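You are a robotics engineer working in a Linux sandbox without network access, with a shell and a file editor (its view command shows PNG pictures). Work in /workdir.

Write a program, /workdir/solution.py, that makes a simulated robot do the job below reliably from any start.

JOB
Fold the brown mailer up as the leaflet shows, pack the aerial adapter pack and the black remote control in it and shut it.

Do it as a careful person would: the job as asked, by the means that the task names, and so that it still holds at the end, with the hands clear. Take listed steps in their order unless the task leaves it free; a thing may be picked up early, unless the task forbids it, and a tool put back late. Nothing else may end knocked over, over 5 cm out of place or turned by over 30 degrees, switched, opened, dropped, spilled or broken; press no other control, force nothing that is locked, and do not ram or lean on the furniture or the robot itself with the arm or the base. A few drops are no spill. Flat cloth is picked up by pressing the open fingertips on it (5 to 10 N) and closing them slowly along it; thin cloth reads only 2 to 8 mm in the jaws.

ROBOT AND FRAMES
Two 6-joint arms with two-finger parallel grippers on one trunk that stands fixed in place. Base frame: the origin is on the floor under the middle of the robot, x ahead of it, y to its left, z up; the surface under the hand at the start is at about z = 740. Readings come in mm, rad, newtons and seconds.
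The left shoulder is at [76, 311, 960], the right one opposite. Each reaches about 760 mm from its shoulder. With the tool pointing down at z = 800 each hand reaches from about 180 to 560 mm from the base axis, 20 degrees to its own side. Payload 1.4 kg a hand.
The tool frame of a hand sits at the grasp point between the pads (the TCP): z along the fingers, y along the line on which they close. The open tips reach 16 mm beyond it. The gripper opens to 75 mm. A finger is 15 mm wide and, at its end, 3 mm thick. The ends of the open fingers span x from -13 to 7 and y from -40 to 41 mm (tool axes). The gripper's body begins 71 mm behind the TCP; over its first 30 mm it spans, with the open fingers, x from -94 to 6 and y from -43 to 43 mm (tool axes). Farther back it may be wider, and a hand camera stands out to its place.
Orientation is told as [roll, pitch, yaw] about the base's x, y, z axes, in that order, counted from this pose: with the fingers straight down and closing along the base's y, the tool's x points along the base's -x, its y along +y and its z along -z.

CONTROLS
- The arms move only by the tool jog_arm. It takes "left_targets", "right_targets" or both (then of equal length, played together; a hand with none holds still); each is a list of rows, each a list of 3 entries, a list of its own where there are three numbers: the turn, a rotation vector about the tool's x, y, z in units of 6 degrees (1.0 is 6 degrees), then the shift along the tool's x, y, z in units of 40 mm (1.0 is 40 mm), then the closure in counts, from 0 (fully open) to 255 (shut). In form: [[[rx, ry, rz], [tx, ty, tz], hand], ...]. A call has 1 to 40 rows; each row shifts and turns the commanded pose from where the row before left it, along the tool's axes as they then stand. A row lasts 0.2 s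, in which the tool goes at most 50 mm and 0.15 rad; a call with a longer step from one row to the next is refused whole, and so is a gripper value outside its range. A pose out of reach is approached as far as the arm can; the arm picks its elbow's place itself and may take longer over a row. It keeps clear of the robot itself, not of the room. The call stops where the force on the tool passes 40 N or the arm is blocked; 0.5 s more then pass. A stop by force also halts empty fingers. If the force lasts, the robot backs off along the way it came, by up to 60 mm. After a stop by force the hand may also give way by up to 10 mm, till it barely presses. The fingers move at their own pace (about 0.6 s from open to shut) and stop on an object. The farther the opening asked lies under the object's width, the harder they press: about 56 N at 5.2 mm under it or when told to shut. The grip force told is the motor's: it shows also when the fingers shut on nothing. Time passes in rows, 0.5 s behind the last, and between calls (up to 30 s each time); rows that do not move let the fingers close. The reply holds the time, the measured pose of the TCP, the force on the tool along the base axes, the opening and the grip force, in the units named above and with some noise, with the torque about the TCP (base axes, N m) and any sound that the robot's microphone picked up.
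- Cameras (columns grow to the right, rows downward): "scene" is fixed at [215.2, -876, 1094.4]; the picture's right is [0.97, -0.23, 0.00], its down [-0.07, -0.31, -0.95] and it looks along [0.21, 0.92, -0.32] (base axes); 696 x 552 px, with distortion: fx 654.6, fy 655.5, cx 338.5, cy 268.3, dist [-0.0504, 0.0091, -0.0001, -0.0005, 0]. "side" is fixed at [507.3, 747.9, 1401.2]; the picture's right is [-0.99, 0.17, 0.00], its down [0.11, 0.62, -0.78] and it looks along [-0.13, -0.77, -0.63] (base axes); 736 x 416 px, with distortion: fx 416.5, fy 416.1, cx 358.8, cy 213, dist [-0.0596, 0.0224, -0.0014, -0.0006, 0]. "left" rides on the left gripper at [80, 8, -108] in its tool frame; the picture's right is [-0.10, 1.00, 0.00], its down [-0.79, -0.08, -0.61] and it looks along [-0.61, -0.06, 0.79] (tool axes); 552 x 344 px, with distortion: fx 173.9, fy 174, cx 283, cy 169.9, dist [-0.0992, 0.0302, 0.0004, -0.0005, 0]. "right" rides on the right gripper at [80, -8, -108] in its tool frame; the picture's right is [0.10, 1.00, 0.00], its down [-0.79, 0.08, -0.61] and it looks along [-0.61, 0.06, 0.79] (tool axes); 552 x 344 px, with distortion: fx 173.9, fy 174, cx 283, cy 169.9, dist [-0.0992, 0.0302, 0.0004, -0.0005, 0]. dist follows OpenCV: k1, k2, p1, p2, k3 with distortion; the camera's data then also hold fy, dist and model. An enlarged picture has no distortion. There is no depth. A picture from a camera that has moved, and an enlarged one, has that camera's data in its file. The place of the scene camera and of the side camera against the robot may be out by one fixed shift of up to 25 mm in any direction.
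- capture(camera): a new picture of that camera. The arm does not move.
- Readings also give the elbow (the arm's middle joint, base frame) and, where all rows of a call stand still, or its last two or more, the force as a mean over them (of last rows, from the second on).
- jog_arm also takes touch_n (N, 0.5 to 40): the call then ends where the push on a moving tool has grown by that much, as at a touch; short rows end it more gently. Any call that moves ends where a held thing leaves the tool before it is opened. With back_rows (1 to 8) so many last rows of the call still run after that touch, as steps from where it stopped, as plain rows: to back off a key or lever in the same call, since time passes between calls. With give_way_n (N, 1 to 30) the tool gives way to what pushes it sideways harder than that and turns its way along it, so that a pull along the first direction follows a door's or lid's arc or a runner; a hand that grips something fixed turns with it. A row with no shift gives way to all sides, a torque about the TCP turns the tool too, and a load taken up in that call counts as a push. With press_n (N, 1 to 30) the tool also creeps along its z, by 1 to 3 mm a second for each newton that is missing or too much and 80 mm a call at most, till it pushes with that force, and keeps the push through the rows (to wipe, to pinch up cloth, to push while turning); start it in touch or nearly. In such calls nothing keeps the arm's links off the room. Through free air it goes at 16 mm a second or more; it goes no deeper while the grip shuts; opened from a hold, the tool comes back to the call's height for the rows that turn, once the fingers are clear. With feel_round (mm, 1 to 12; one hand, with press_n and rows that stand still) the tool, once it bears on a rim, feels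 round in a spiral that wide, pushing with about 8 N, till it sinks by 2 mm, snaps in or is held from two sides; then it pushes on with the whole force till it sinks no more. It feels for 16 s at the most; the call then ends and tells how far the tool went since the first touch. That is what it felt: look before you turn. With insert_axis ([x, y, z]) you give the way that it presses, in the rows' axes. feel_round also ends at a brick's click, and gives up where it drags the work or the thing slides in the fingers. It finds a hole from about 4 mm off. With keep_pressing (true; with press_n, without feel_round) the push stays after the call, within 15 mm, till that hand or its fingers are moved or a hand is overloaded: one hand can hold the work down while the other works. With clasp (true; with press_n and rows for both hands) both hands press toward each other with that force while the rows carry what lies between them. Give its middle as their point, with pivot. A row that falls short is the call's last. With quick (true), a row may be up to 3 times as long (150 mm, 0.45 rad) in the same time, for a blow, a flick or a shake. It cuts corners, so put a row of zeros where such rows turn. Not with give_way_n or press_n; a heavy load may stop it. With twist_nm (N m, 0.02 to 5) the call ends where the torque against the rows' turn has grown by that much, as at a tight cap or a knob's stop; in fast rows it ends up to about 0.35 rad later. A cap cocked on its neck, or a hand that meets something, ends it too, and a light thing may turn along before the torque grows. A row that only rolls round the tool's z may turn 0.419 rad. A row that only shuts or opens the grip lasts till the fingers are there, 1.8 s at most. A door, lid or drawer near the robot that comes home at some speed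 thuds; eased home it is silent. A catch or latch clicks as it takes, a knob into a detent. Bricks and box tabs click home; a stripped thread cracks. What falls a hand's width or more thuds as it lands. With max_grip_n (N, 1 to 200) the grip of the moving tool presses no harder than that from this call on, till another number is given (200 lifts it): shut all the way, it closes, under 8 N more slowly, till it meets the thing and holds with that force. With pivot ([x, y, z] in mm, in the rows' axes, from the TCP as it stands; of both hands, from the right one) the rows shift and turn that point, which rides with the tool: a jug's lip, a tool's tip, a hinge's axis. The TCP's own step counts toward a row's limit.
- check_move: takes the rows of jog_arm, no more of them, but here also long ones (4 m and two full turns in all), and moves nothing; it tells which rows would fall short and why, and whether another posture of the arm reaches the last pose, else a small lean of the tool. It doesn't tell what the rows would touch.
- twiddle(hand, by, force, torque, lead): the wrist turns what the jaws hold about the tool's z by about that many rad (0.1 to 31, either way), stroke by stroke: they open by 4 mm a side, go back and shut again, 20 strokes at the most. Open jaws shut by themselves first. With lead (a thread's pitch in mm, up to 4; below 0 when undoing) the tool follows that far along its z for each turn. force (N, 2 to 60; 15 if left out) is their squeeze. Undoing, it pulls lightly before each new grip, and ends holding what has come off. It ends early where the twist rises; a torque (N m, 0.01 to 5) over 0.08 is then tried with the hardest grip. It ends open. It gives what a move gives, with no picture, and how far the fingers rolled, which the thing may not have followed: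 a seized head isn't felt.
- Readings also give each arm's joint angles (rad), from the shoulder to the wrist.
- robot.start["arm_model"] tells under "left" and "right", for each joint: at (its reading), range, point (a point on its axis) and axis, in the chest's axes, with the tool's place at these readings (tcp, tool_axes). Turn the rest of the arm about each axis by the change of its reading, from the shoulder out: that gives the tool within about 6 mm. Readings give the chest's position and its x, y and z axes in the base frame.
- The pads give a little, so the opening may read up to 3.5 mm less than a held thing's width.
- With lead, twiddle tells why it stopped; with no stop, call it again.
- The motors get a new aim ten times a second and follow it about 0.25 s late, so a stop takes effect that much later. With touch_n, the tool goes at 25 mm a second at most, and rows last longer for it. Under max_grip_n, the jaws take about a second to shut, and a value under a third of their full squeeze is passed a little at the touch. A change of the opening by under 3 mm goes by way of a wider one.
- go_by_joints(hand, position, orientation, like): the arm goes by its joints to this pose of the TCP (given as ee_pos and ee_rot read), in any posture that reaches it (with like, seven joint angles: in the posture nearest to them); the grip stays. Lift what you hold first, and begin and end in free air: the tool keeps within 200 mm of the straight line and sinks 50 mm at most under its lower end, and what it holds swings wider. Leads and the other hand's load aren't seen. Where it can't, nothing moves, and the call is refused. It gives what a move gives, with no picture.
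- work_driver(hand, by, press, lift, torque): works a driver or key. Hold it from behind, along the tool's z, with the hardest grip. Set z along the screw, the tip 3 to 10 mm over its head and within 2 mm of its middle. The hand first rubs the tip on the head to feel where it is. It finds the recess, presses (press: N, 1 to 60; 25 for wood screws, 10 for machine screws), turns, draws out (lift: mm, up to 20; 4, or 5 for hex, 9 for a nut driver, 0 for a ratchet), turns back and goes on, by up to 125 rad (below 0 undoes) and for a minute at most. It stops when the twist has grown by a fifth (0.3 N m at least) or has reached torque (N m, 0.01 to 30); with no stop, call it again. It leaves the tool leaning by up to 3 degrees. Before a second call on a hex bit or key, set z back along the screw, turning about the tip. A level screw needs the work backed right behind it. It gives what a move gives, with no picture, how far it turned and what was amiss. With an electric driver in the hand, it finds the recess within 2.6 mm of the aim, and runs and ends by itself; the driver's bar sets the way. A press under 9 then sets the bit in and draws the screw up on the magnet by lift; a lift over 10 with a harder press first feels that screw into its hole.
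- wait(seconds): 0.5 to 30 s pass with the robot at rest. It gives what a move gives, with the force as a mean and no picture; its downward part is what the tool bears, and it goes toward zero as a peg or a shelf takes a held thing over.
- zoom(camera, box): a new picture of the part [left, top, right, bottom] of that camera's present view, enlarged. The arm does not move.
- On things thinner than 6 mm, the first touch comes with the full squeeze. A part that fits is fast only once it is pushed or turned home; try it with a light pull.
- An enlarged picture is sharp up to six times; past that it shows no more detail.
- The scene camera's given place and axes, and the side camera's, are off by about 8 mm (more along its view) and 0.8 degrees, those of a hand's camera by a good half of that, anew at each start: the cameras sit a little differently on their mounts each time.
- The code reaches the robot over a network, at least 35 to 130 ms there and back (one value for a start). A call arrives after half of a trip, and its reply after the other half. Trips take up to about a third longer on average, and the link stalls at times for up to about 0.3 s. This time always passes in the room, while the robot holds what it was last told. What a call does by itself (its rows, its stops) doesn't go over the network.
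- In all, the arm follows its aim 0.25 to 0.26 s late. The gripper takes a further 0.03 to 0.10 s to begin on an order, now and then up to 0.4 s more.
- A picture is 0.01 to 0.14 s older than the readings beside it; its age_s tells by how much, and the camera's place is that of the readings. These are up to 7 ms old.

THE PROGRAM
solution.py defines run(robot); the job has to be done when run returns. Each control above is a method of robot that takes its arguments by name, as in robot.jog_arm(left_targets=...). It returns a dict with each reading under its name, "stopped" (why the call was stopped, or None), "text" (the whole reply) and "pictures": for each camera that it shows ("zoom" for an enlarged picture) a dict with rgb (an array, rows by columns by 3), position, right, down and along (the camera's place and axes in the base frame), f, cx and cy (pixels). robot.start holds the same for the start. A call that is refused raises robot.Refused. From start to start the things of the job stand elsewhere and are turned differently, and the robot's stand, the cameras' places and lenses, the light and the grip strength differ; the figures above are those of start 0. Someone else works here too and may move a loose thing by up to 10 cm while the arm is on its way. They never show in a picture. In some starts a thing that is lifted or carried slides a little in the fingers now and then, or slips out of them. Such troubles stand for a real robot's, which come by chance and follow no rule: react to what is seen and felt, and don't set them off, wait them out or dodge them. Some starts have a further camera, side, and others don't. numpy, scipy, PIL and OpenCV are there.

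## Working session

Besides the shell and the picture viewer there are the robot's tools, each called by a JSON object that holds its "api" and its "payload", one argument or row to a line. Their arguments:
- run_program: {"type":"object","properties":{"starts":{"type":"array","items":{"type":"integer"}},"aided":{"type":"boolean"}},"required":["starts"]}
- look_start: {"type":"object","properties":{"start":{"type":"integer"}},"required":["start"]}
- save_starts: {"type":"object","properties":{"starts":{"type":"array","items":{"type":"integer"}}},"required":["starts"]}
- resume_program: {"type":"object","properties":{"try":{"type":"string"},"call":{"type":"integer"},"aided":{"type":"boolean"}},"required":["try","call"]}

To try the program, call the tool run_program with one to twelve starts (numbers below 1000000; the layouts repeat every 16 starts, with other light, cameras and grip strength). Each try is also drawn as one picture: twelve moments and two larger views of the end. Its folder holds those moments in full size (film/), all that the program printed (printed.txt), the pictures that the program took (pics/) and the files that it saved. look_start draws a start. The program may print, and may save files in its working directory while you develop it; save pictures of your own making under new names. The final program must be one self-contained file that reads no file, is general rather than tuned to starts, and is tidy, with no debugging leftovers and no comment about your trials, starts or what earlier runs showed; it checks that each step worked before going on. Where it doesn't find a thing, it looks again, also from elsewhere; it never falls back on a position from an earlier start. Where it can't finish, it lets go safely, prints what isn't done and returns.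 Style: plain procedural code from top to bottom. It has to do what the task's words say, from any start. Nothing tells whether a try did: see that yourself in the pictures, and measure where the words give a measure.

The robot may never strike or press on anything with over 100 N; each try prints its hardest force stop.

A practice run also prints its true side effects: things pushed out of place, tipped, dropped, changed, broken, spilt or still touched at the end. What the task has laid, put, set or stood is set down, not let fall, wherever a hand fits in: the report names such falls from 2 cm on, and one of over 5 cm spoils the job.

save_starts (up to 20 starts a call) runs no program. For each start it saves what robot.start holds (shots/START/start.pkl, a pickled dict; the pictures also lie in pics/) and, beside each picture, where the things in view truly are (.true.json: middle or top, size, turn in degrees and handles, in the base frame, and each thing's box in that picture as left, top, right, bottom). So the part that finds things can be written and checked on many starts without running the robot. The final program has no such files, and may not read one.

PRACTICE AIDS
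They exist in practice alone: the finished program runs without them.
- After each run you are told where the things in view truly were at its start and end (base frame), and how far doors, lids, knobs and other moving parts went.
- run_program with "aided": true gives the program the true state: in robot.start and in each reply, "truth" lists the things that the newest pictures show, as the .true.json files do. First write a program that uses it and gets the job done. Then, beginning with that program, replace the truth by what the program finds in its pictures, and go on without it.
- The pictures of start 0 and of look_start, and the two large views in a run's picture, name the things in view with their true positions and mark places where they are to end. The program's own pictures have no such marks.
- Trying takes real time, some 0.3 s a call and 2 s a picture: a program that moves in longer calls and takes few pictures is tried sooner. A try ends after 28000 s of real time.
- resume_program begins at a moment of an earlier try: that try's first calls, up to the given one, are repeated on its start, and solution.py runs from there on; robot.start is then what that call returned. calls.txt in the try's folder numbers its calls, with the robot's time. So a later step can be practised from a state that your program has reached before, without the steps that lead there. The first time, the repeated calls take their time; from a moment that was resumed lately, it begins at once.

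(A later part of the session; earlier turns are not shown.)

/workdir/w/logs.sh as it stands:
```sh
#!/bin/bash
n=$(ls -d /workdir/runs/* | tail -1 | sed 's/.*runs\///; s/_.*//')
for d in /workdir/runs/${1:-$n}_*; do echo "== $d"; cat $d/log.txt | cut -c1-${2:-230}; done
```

{"api": "run_program", "payload": {
  "starts": [8,13,3],
  "aided": true
}}

```text
start 8: the program crashed; ended at 23 s after 18 calls; force stops 0; side effects: none; picture: runs/015_start8/film.png
truly, at the start (base frame, mm): brown mailer middle [386.0, -33.0, 741.0], turned 15.0 degrees; aerial adapter pack middle [444.0, -325.0, 750.0], turned -4.0 degrees; brown mailer inside top [385.0, -30.0, 743.0], turned 15.0 degrees; black remote control middle [373.0, 340.0, 749.0], turned -91.0 degrees; brown mailer lid middle [340.0, 135.0, 741.0], turned to -0.0 degrees (shut 90.0, open 0.0); brown mailer left lid wing middle [238.0, 107.0, 741.0], turned to 0.0 degrees (shut 90.0, open 0.0); brown mailer back wall middle [363.0, 52.0, 741.0], turned to -0.0 degrees (shut 90.0, open 0.0); brown mailer tuck flap middle [318.0, 215.0, 741.0], turned to -0.0 degrees (shut 90.0, open 0.0); brown mailer left back ear middle [252.0, 20.0, 741.0], turned to 0.0 degrees (shut 90.0, open 0.0); brown mailer right lid wing middle [441.0, 163.0, 741.0], turned to 0.0 degrees (shut 90.0, open 0.0); brown mailer right back ear middle [474.0, 81.0, 741.0], turned to 0.0 degrees (shut 90.0, open 0.0); brown mailer left outer wall middle [265.0, -66.0, 741.0], turned to -0.0 degrees (shut 90.0, open 0.0); brown mailer left wall top middle [232.0, -76.0, 741.0], turned to 0.0 degrees (shut 90.0, open 0.0); brown mailer right outer wall middle [506.0, 0.0, 741.0], turned to -0.0 degrees (shut 90.0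, open 0.0); brown mailer left inner wall middle [199.0, -85.0, 741.0], turned to 0.0 degrees (shut 90.0, open 0.0); brown mailer right wall top middle [540.0, 9.0, 741.0], turned to 0.0 degrees (shut 90.0, open 0.0)
truly, at the end (base frame, mm): brown mailer middle [386.0, -33.0, 741.0], turned 15.0 degrees; aerial adapter pack middle [444.0, -325.0, 750.0], turned -4.0 degrees; brown mailer inside top [385.0, -30.0, 743.0], turned 15.0 degrees; black remote control middle [373.0, 340.0, 749.0], turned -91.0 degrees; brown mailer front wall middle [409.0, -118.0, 741.0], turned to 0.0 degrees (shut 90.0, open 0.0); brown mailer lid middle [340.0, 135.0, 741.0], turned to -0.0 degrees (shut 90.0, open 0.0); brown mailer back wall middle [363.0, 52.0, 741.0], turned to -0.0 degrees (shut 90.0, open 0.0); brown mailer right lid wing middle [441.0, 163.0, 741.0], turned to 0.0 degrees (shut 90.0, open 0.0); brown mailer left front ear middle [298.0, -147.0, 741.0], turned to -0.0 degrees (shut 90.0, open 0.0); brown mailer right back ear middle [474.0, 81.0, 741.0], turned to 0.0 degrees (shut 90.0, open 0.0); brown mailer tuck flap middle [318.0, 215.0, 741.0], turned to -0.0 degrees (shut 90.0, open 0.0); brown mailer left outer wall middle [265.0, -66.0, 741.0], turned to -0.0 degrees (shut 90.0, open 0.0); brown mailer left lid wing middle [238.0, 107.0, 741.0], turned to 0.0 degrees (shut 90.0, open 0.0); brown mailer right front ear middle [520.0, -87.0, 741.0], turned to -0.0 degrees (shut 90.0, open 0.0); brown mailer left wall top middle [232.0, -76.0, 741.0], turned to 0.0 degrees (shut 90.0, open 0.0); brown mailer left back ear middle [252.0, 20.0, 741.0], turned to 0.0 degrees (shut 90.0, open 0.0)
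truly, parts that move: brown mailer lid turns from 90 (shut) to 0 (open) degrees: -0 at the start, -0 to -0 on the way, -0 at the end; brown mailer left lid wing turns from 90 (shut) to 0 (open) degrees: 0 at the start, 0 to 0 on the way, 0 at the end; brown mailer back wall turns from 90 (shut) to 0 (open) degrees: -0 at the start, -0 to -0 on the way, -0 at the end; brown mailer tuck flap turns from 90 (shut) to 0 (open) degrees: -0 at the start, -0 to -0 on the way, -0 at the end; brown mailer left back ear turns from 90 (shut) to 0 (open) degrees: 0 at the start, 0 to 0 on the way, 0 at the end; brown mailer right lid wing turns from 90 (shut) to 0 (open) degrees: 0 at the start, 0 to 0 on the way, 0 at the end; brown mailer right back ear turns from 90 (shut) to 0 (open) degrees: 0 at the start, 0 to 0 on the way, 0 at the end; brown mailer left outer wall turns from 90 (shut) to 0 (open) degrees: -0 at the start, -0 to -0 on the way, -0 at the end
Traceback (most recent call last):
  File "solution.py", line 849, in run
    drag_blank(flat_at(min(400,foot-250),-83*s,90*s-90),foot-20)
    ~~~~~~~~~~^^^^^^^^^^^^^^^^^^^^^^^^^^^^^^^^^^^^^^^^^^^^^^^^^^
  File "solution.py", line 773, in drag_blank
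    while len(path) > 2 and not (grips := drag_grips(path)):
                                          ~~~~~~~~~~^^^^^^
  File "solution.py", line 761, in drag_grips
    apart = (tracks[:, good["left"], None, 1] - tracks[:, None, good["right"], 1]).min(0)
             ~~~~~~~~~~~~~~~~~~~~~~~~~~~~~~~~~^~~~~~~~~~~~~~~~~~~~~~~~~~~~~~~~~~~
ValueError: operands could not be broadcast together with shapes (172,25,1) (25,1,187)

start 13: the program crashed; ended at 21 s after 18 calls; force stops 0; side effects: none; picture: runs/015_start13/film.png
truly, at the start (base frame, mm): brown mailer middle [414.0, -37.0, 741.0], turned -101.0 degrees; aerial adapter pack middle [419.0, -401.0, 750.0], turned 83.0 degrees; brown mailer inside top [418.0, -37.0, 743.0], turned -101.0 degrees; black remote control middle [520.0, 355.0, 749.0], turned 134.0 degrees; brown mailer right front ear middle [307.0, -133.0, 741.0], turned to -0.0 degrees (shut 90.0, open 0.0); brown mailer right outer wall middle [390.0, -159.0, 741.0], turned to -0.0 degrees (shut 90.0, open 0.0); brown mailer right wall top middle [383.0, -193.0, 741.0], turned to 0.0 degrees (shut 90.0, open 0.0); brown mailer right inner wall middle [377.0, -227.0, 741.0], turned to 0.0 degrees (shut 90.0, open 0.0); brown mailer front wall middle [328.0, -20.0, 741.0], turned to 0.0 degrees (shut 90.0, open 0.0); brown mailer right back ear middle [477.0, -166.0, 741.0], turned to 0.0 degrees (shut 90.0, open 0.0); brown mailer back wall middle [501.0, -54.0, 741.0], turned to -0.0 degrees (shut 90.0, open 0.0); brown mailer left front ear middle [351.0, 93.0, 741.0], turned to -0.0 degrees (shut 90.0, open 0.0); brown mailer right lid wing middle [565.0, -174.0, 741.0], turned to 0.0 degrees (shut 90.0, open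 0.0); brown mailer left outer wall middle [438.0, 86.0, 741.0], turned to -0.0 degrees (shut 90.0, open 0.0); brown mailer lid middle [585.0, -70.0, 741.0], turned to -0.0 degrees (shut 90.0, open 0.0); brown mailer left back ear middle [521.0, 59.0, 741.0], turned to 0.0 degrees (shut 90.0, open 0.0)
truly, at the end (base frame, mm): brown mailer middle [414.0, -37.0, 741.0], turned -101.0 degrees; aerial adapter pack middle [419.0, -401.0, 750.0], turned 83.0 degrees; brown mailer inside top [418.0, -37.0, 743.0], turned -101.0 degrees; black remote control middle [520.0, 355.0, 749.0], turned 134.0 degrees; brown mailer left front ear middle [351.0, 93.0, 741.0], turned to -0.0 degrees (shut 90.0, open 0.0); brown mailer right outer wall middle [390.0, -159.0, 741.0], turned to -0.0 degrees (shut 90.0, open 0.0); brown mailer left outer wall middle [438.0, 86.0, 741.0], turned to -0.0 degrees (shut 90.0, open 0.0); brown mailer left wall top middle [445.0, 120.0, 741.0], turned to 0.0 degrees (shut 90.0, open 0.0); brown mailer right front ear middle [307.0, -133.0, 741.0], turned to -0.0 degrees (shut 90.0, open 0.0); brown mailer right wall top middle [383.0, -193.0, 741.0], turned to 0.0 degrees (shut 90.0, open 0.0); brown mailer left inner wall middle [452.0, 154.0, 741.0], turned to 0.0 degrees (shut 90.0, open 0.0); brown mailer front wall middle [328.0, -20.0, 741.0], turned to 0.0 degrees (shut 90.0, open 0.0); brown mailer right back ear middle [477.0, -166.0, 741.0], turned to 0.0 degrees (shut 90.0, open 0.0); brown mailer right inner wall middle [377.0, -227.0, 741.0], turned to 0.0 degrees (shut 90.0, open 0.0); brown mailer back wall middle [501.0, -54.0, 741.0], turned to -0.0 degrees (shut 90.0, open 0.0); brown mailer left back ear middle [521.0,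 59.0, 741.0], turned to 0.0 degrees (shut 90.0, open 0.0)
truly, parts that move: brown mailer right front ear turns from 90 (shut) to 0 (open) degrees: -0 at the start, -0 to -0 on the way, -0 at the end; brown mailer right outer wall turns from 90 (shut) to 0 (open) degrees: -0 at the start, -0 to -0 on the way, -0 at the end; brown mailer right wall top turns from 90 (shut) to 0 (open) degrees: 0 at the start, 0 to 0 on the way, 0 at the end; brown mailer right inner wall turns from 90 (shut) to 0 (open) degrees: 0 at the start, 0 to 0 on the way, 0 at the end; brown mailer front wall turns from 90 (shut) to 0 (open) degrees: 0 at the start, 0 to 0 on the way, 0 at the end; brown mailer right back ear turns from 90 (shut) to 0 (open) degrees: 0 at the start, 0 to 0 on the way, 0 at the end; brown mailer back wall turns from 90 (shut) to 0 (open) degrees: -0 at the start, -0 to -0 on the way, -0 at the end; brown mailer left front ear turns from 90 (shut) to 0 (open) degrees: -0 at the start, -0 to -0 on the way, -0 at the end
Traceback (most recent call last):
  File "solution.py", line 849, in run
    drag_blank(flat_at(min(400,foot-250),-83*s,90*s-90),foot-20)
    ~~~~~~~~~~^^^^^^^^^^^^^^^^^^^^^^^^^^^^^^^^^^^^^^^^^^^^^^^^^^
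  File "solution.py", line 773, in drag_blank
    while len(path) > 2 and not (grips := drag_grips(path)):
                                          ~~~~~~~~~~^^^^^^
  File "solution.py", line 761, in drag_grips
    apart = (tracks[:, good["left"], None, 1] - tracks[:, None, good["right"], 1]).min(0)
             ~~~~~~~~~~~~~~~~~~~~~~~~~~~~~~~~~^~~~~~~~~~~~~~~~~~~~~~~~~~~~~~~~~~~
ValueError: operands could not be broadcast together with shapes (110,25,1) (25,1,74)

start 3: the program crashed; ended at 22 s after 18 calls; force stops 0; side effects: none; picture: runs/015_start3/film.png
truly, at the start (base frame, mm): brown mailer middle [461.0, -92.0, 741.0], turned 106.0 degrees; aerial adapter pack middle [422.0, -440.0, 750.0], turned -89.0 degrees; brown mailer inside top [458.0, -93.0, 743.0], turned 106.0 degrees; black remote control middle [381.0, 302.0, 749.0], turned -77.0 degrees; brown mailer left lid wing middle [322.0, -241.0, 741.0], turned to 0.0 degrees (shut 90.0, open 0.0); brown mailer lid middle [294.0, -140.0, 741.0], turned to -0.0 degrees (shut 90.0, open 0.0); brown mailer left back ear middle [410.0, -226.0, 741.0], turned to 0.0 degrees (shut 90.0, open 0.0); brown mailer back wall middle [377.0, -116.0, 741.0], turned to -0.0 degrees (shut 90.0, open 0.0); brown mailer tuck flap middle [214.0, -163.0, 741.0], turned to -0.0 degrees (shut 90.0, open 0.0); brown mailer right lid wing middle [264.0, -39.0, 741.0], turned to 0.0 degrees (shut 90.0, open 0.0); brown mailer right back ear middle [346.0, -5.0, 741.0], turned to 0.0 degrees (shut 90.0, open 0.0); brown mailer left outer wall middle [496.0, -212.0, 741.0], turned to -0.0 degrees (shut 90.0, open 0.0); brown mailer left wall top middle [505.0, -246.0, 741.0], turned to 0.0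 degrees (shut 90.0, open 0.0); brown mailer right inner wall middle [408.0, 95.0, 741.0], turned to 0.0 degrees (shut 90.0, open 0.0); brown mailer right wall top middle [417.0, 62.0, 741.0], turned to 0.0 degrees (shut 90.0, open 0.0); brown mailer right outer wall middle [427.0, 28.0, 741.0], turned to -0.0 degrees (shut 90.0, open 0.0)
truly, at the end (base frame, mm): brown mailer middle [461.0, -92.0, 741.0], turned 106.0 degrees; aerial adapter pack middle [422.0, -440.0, 750.0], turned -89.0 degrees; brown mailer inside top [458.0, -93.0, 743.0], turned 106.0 degrees; black remote control middle [381.0, 302.0, 749.0], turned -77.0 degrees; brown mailer back wall middle [377.0, -116.0, 741.0], turned to -0.0 degrees (shut 90.0, open 0.0); brown mailer right inner wall middle [408.0, 95.0, 741.0], turned to 0.0 degrees (shut 90.0, open 0.0); brown mailer right wall top middle [417.0, 62.0, 741.0], turned to 0.0 degrees (shut 90.0, open 0.0); brown mailer lid middle [294.0, -140.0, 741.0], turned to -0.0 degrees (shut 90.0, open 0.0); brown mailer right outer wall middle [427.0, 28.0, 741.0], turned to -0.0 degrees (shut 90.0, open 0.0); brown mailer right back ear middle [346.0, -5.0, 741.0], turned to 0.0 degrees (shut 90.0, open 0.0); brown mailer left back ear middle [410.0, -226.0, 741.0], turned to 0.0 degrees (shut 90.0, open 0.0); brown mailer right lid wing middle [264.0, -39.0, 741.0], turned to 0.0 degrees (shut 90.0, open 0.0); brown mailer left lid wing middle [322.0, -241.0, 741.0], turned to 0.0 degrees (shut 90.0, open 0.0); brown mailer right front ear middle [513.0, 43.0, 741.0], turned to -0.0 degrees (shut 90.0, open 0.0); brown mailer left outer wall middle [496.0, -212.0, 741.0], turned to -0.0 degrees (shut 90.0, open 0.0); brown mailer front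 wall middle [546.0, -68.0, 741.0], turned to 0.0 degrees (shut 90.0, open 0.0)
truly, parts that move: brown mailer left lid wing turns from 90 (shut) to 0 (open) degrees: 0 at the start, 0 to 0 on the way, 0 at the end; brown mailer lid turns from 90 (shut) to 0 (open) degrees: -0 at the start, -0 to -0 on the way, -0 at the end; brown mailer left back ear turns from 90 (shut) to 0 (open) degrees: 0 at the start, 0 to 0 on the way, 0 at the end; brown mailer back wall turns from 90 (shut) to 0 (open) degrees: -0 at the start, -0 to -0 on the way, -0 at the end; brown mailer tuck flap turns from 90 (shut) to 0 (open) degrees: -0 at the start, -0 to -0 on the way, -0 at the end; brown mailer right lid wing turns from 90 (shut) to 0 (open) degrees: 0 at the start, 0 to 0 on the way, 0 at the end; brown mailer right back ear turns from 90 (shut) to 0 (open) degrees: 0 at the start, 0 to 0 on the way, 0 at the end; brown mailer left outer wall turns from 90 (shut) to 0 (open) degrees: -0 at the start, -0 to -0 on the way, -0 at the end
Traceback (most recent call last):
  File "solution.py", line 849, in run
    drag_blank(flat_at(min(400,foot-250),-83*s,90*s-90),foot-20)
    ~~~~~~~~~~^^^^^^^^^^^^^^^^^^^^^^^^^^^^^^^^^^^^^^^^^^^^^^^^^^
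  File "solution.py", line 773, in drag_blank
    while len(path) > 2 and not (grips := drag_grips(path)):
                                          ~~~~~~~~~~^^^^^^
  File "solution.py", line 761, in drag_grips
    apart = (tracks[:, good["left"], None, 1] - tracks[:, None, good["right"], 1]).min(0)
             ~~~~~~~~~~~~~~~~~~~~~~~~~~~~~~~~~^~~~~~~~~~~~~~~~~~~~~~~~~~~~~~~~~~~
ValueError: operands could not be broadcast together with shapes (52,25,1) (25,1,142)
```

```bash
cd /workdir; w/logs.sh
```

```text
== /workdir/runs/015_start13
foot 764.0
start t=21 L[-119 -58  49]F[0 -1 -1]w75 R[73 -21 51]F[0 0 0]w75 off8,2,-0,z0,t0 
== /workdir/runs/015_start3
foot 764.0
start t=22 L[210 23 50]F[0 0 0]w75 R[20 80 50]F[1 1 0]w75 off4,0,-1,z0,t0 
== /workdir/runs/015_start8
foot 776.0
start t=23 L[29 128 49]F[-2 0 0]w75 R[-24 -61 50]F[-1 1 0]w75 off-0,-0,-0,z0,t0 
```

```bash
cd /workdir && ls && wc -l src/*.py w/*.py
```

```text
__pycache__
pics
runs
shots
solution.py
src
start0
w
  183 src/a_geom.py
  123 src/b_motion.py
  381 src/c_vision.py
  103 src/d_steps.py
   55 w/cal1.py
   25 w/cal2.py
   96 w/col.py
   54 w/dev.py
   18 w/e1.py
   28 w/e2.py
   26 w/e3.py
   11 w/e4.py
    6 w/e5.py
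   28 w/grip.py
   15 w/mont.py
   19 w/reach.py
   15 w/rect.py
   21 w/t1.py
   29 w/t2.py
   24 w/t3.py
   15 w/top.py
 1275 total
```

```bash
cd /workdir && cat src/a_geom.py src/b_motion.py
```

```text
import numpy as np
import cv2
from scipy.optimize import least_squares
from scipy.spatial.transform import Rotation

# ---------------------------------------------------------------- frames

HANDS = ("left", "right")
SIDE = {"left": 1, "right": -1}
OTHER = {"left": "right", "right": "left"}
TABLE = 740.0
DOWN = np.diag([-1.0, 1.0, -1.0])


def vec(*a):
    return np.array(a, float)


def unit(v):
    v = np.asarray(v, float)
    return v / np.linalg.norm(v)


def rot(rv):
    return cv2.Rodrigues(np.asarray(rv, float))[0]


def rotvec(R):
    return Rotation.from_matrix(R).as_rotvec()


def rot_z(deg):
    return rot([0, 0, np.radians(deg)])


def frame(R=np.eye(3), p=(0, 0, 0)):
    T = np.eye(4)
    T[:3, :3] = R
    T[:3, 3] = p
    return T


def inv(T):
    return frame(T[:3, :3].T, -T[:3, :3].T @ T[:3, 3])


def apply(T, P):
    return np.asarray(P, float) @ T[:3, :3].T + T[:3, 3]


def turn_about(point, axis, rad):
    R = rot(np.asarray(axis, float) * rad)
    return frame(R, point - R @ point)


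def twist(x):
    return frame(rot(x[3:6]), x[:3])


def blend(A, B, t):
    R = A[:3, :3] @ rot(t * rotvec(A[:3, :3].T @ B[:3, :3]))
    return frame(R, A[:3, 3] + t * (B[:3, 3] - A[:3, 3]))


def gap(A, B):
    return np.linalg.norm(A[:3, 3] - B[:3, 3]), np.linalg.norm(rotvec(A[:3, :3].T @ B[:3, :3]))


def yaw_of(T):
    return np.degrees(np.arctan2(T[1, 0], T[0, 0]))


def wrap(deg):
    return (deg + 180.0) % 360.0 - 180.0


# ---------------------------------------------------------------- the mailer
# Its frame: u along the floor's long side, v from the front wall to the lid, w up from the table.

CARD = 3.0


def mirrored(half):
    return half + [(-u, v) for u, v in half[::-1]]


def make_panels():
    """name: (parent, a point on the crease, the crease's axis, outline in the flat blank)"""
    notch = [(11.2, -119.4), (9.7, -113.8), (5.6, -109.7), (0.1, -108.4)]
    tuck = [(77.2, 229), (77.2, 263.5), (75.2, 272.4), (70.3, 279.2), (63.3, 283.7), (55, 285.3)]
    panels = {
        "floor": (None, None, None, mirrored([(93.3, -56.5), (93.3, 56.5)])),
        "front": ("floor", (0, -56.5), (-1, 0), mirrored([(90.2, -56.5), (90.2, -119.4)] + notch)),
        "back": ("floor", (0, 56.5), (1, 0), mirrored([(90.2, 56.5), (90.2, 119.4)])),
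        "lid": ("back", (0, 119.4), (1, 0), mirrored([(82, 119.4), (82, 229)])),
        "tuck": ("lid", (0, 229), (1, 0), mirrored(tuck)),
    }
    ear = [(90.2, 59.8), (138.7, 59.8), (142.3, 63.6), (142.3, 101.6), (117.7, 115.3), (90.2, 117.2)]
    outer = [(93.3, 56.3), (99.3, 57.8), (156.3, 57.8)]
    inner = [(163.2, 53.6), (223.5, 50.7), (223.5, 40.6), (226.5, 38.6), (226.5, 20.8), (223.5, 18.8)]
    wing = [(82, 122), (90.2, 123.2), (100, 127.4), (109.2, 134.2), (117.8, 143), (135.2, 168.2),
            (135.2, 203), (82, 222)]
    for s, tag in ((1, "+"), (-1, "-")):
        def side(points):
            return [(s * u, v) for u, v in points]

        def both(points):
            return side(points + [(u, -v) for u, v in points[::-1]])
        axis = (0, -s)
        panels["front ear" + tag] = ("front", (s * 90.0, 0), axis, side([(u, -v) for u, v in ear]))
        panels["back ear" + tag] = ("back", (s * 90.0, 0), axis, side(ear))
        panels["outer" + tag] = ("floor", (s * 93.3, 0), axis, both(outer))
        panels["top" + tag] = ("outer" + tag, (s * 156.3, 0), axis, both([(156.3, 53.8), (163.2, 53.6)]))
        panels["inner" + tag] = ("top" + tag, (s * 163.2, 0), axis, both(inner))
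        panels["wing" + tag] = ("lid", (s * 82.0, 0), axis, side(wing))
    return panels


PANELS = make_panels()
SLOTS = [[(s * 84.6, t * 18.0), (s * 89.2, t * 18.0), (s * 89.2, t * 41.7), (s * 84.6, t * 41.7)]
         for s in (1, -1) for t in (1, -1)]


def panel_frames(angles):
    """Where each panel is, in the mailer's frame, with the creases at these angles (degrees)."""
    out = {}
    for name, (parent, point, axis, _) in PANELS.items():
        if parent is None:
            out[name] = np.eye(4)
        else:
            hinge = turn_about(vec(*point, CARD / 2), vec(*axis, 0), np.radians(angles.get(name, 0.0)))
            out[name] = out[parent] @ hinge
    return out


# ---------------------------------------------------------------- the arms

JOINTS = [0, 1, 3, 4, 5, 6]


def arm_chain(start, hand):
    m = start["arm_model"][hand]
    chest = vec(0, 0, 960.0)
    return {"at": np.array(m["at"])[JOINTS], "range": np.array(m["range"])[JOINTS],
            "point": np.array(m["point"])[JOINTS] + chest,
            "axis": np.array([unit(m["axis"][j]) for j in JOINTS]),
            "tool": frame(Rotation.from_matrix(np.array(m["tool_axes"]).T).as_matrix(), m["tcp"] + chest)}


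def forward(chain, q):
    """The tool's pose, and the joints' points and axes, at the joint angles q."""
    T = np.eye(4)
    points, axes = [], []
    for j in range(6):
        points.append(T[:3, :3] @ chain["point"][j] + T[:3, 3])
        axes.append(T[:3, :3] @ chain["axis"][j])
        T = T @ turn_about(chain["point"][j], chain["axis"][j], q[j] - chain["at"][j])
    return T @ chain["tool"], np.array(points), np.array(axes)


def inverse(chain, goal, q, limited=True):
    """Joint angles near q for the pose, and by how much (mm) they miss it."""
    q = np.array(q, float)
    for _ in range(60):
        T, points, axes = forward(chain, q)
        e = np.r_[goal[:3, 3] - T[:3, 3], 200 * rotvec(goal[:3, :3] @ T[:3, :3].T)]
        if np.linalg.norm(e) < 0.02:
            break
        J = np.vstack([np.cross(axes, T[:3, 3] - points).T, 200 * axes.T])
        step = np.linalg.solve(J.T @ J + 20 * np.eye(6), J.T @ e)
        q += step * min(1.0, 0.4 / np.abs(step).max())
        if limited:
            q = np.clip(q, chain["range"][:, 0], chain["range"][:, 1])
    return q, np.linalg.norm(e)


def read_pose(reply, hand):
    R = Rotation.from_euler("xyz", reply[hand + "_ee_rot"]).as_matrix() @ DOWN
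    return frame(R, reply[hand + "_ee_pos"])


def read_joints(reply, hand):
    return np.array(reply[hand + "_joint angles"])[JOINTS]

# ---------------------------------------------------------------- moving
# Poses are true ones unless they are called aims: an aim is what the arm has to be told, and would read.


class Trouble(Exception):
    """A step did not work and the job cannot go on."""


S = {}


def begin(robot):
    S.clear()
    S.update(sightings=[], places=[], robot=robot, last=robot.start, aim={}, grip={}, chain={}, error={}, usual={}, q={})
    for hand in HANDS:
        S["chain"][hand] = arm_chain(robot.start, hand)
        S["aim"][hand] = read_pose(robot.start, hand)
        S["q"][hand] = read_joints(robot.start, hand)
        S["grip"][hand] = 0
        S["error"][hand] = np.zeros(15)
        S["usual"][hand] = inverse(S["chain"][hand], own_side(hand, 350, 150, 800), S["q"][hand])[0]


def true_pose(hand, q, e):
    """The tool's pose at the joint readings q. The errors e: joints, camera mount, the arm's stand."""
    return frame(p=e[12:15]) @ forward(S["chain"][hand], q + e[:6])[0]


def where(hand):
    q = read_joints(S["last"], hand)
    return true_pose(hand, q, S["error"][hand]) @ inv(forward(S["chain"][hand], q)[0]) @ read_pose(S["last"], hand)


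def aimed(hand):
    q = inverse(S["chain"][hand], S["aim"][hand], S["q"][hand], limited=False)[0]
    return true_pose(hand, q, S["error"][hand])


def joints_for(hand, T, q):
    e = S["error"][hand]
    goal = frame(p=-e[12:15]) @ T
    q, miss = inverse(S["chain"][hand], goal, q + e[:6], limited=False)
    q = q - e[:6]
    low, high = S["chain"][hand]["range"].T
    return q, miss + 200 * np.abs(q - np.clip(q, low, high)).max()


def aims_for(hand, poses):
    q, out = S["q"][hand], []
    for T in poses:
        q, miss = joints_for(hand, T, q)
        if miss > 3:
            raise Trouble(f"the {hand} hand does not reach {np.round(T[:3, 3])}")
        out.append(forward(S["chain"][hand], q)[0])
    return out


def counts(opening):
    return int(np.clip(round(255 * (1 - opening / 75.0)), 0, 255))


def row_between(A, B, grip):
    D = inv(A) @ B
    return [(rotvec(D[:3, :3]) / np.radians(6)).tolist(), (D[:3, 3] / 40).tolist(), int(grip)]


def send(aims, grips=None, **options):
    """Plays lists of aims (one a row) on one hand or both. Returns why it ended early, or None."""
    n = max(len(a) for a in aims.values())
    for first in range(0, n, 40):
        rows = {}
        for hand, poses in aims.items():
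            rows[hand + "_targets"] = []
            for i in range(first, min(n, first + 40)):
                to = poses[min(i, len(poses) - 1)]
                if grips and hand in grips:
                    S["grip"][hand] = grips[hand][min(i, len(grips[hand]) - 1)]
                rows[hand + "_targets"].append(row_between(S["aim"][hand], to, S["grip"][hand]))
                S["aim"][hand] = to
        reply = S["last"] = S["robot"].jog_arm(**rows, **options)
        why = reply["stopped"]
        S.setdefault("log", []).append(({h: list(a[first:first + 40]) for h, a in aims.items()}, {k: v for k, v in reply.items() if k not in ("truth", "pictures")}))
        for hand in aims:
            S["q"][hand] = read_joints(reply, hand)
            short = [v for k, v in reply.items() if k.startswith(hand + " hand out of reach")]
            if reply["stopped"] or short:
                S["aim"][hand] = read_pose(reply, hand)
                why = why or short[0]
        if why:
            return why
    return None


def pieces(A, B, mm, rad):
    d, a = gap(A, B)
    return max(1, int(np.ceil(max(d / mm, a / rad))))


def move(paths, mm=40.0, rad=0.13, opening=None, rest=0, **options):
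    """Takes hands through lists of poses on straight lines, at `mm` a row, in step with each other."""
    at = {hand: aimed(hand) for hand in paths}
    poses = {hand: [] for hand in paths}
    for i in range(max(len(p) for p in paths.values())):
        to = {hand: p[min(i, len(p) - 1)] for hand, p in paths.items()}
        n = max(pieces(at[hand], to[hand], mm, rad) for hand in paths)
        for hand in paths:
            poses[hand] += [blend(at[hand], to[hand], (j + 1) / n) for j in range(n)]
        at = to
    aims = {hand: aims_for(hand, poses[hand] + rest * poses[hand][-1:]) for hand in paths}
    return send(aims, {hand: [counts(w)] for hand, w in (opening or {}).items()}, **options)


def tool(p, yaw=0.0, lean=0.0, toward=0.0):
    """A tool pose: fin toward `yaw`, the fingers leaning by `lean` so that they point toward `toward`."""
    t = np.radians(toward)
    return frame(rot(np.radians(lean) * vec(np.sin(t), -np.cos(t), 0)) @ rot_z(yaw) @ DOWN, p)


def own_side(hand, x, out, z, yaw=0.0, lean=0.0, toward=90.0):
    """A pose on the hand's own side; its angles count from straight ahead toward the other hand."""
    s = SIDE[hand]
    return tool((x, s * out, z), -s * yaw, lean, -s * toward)
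```

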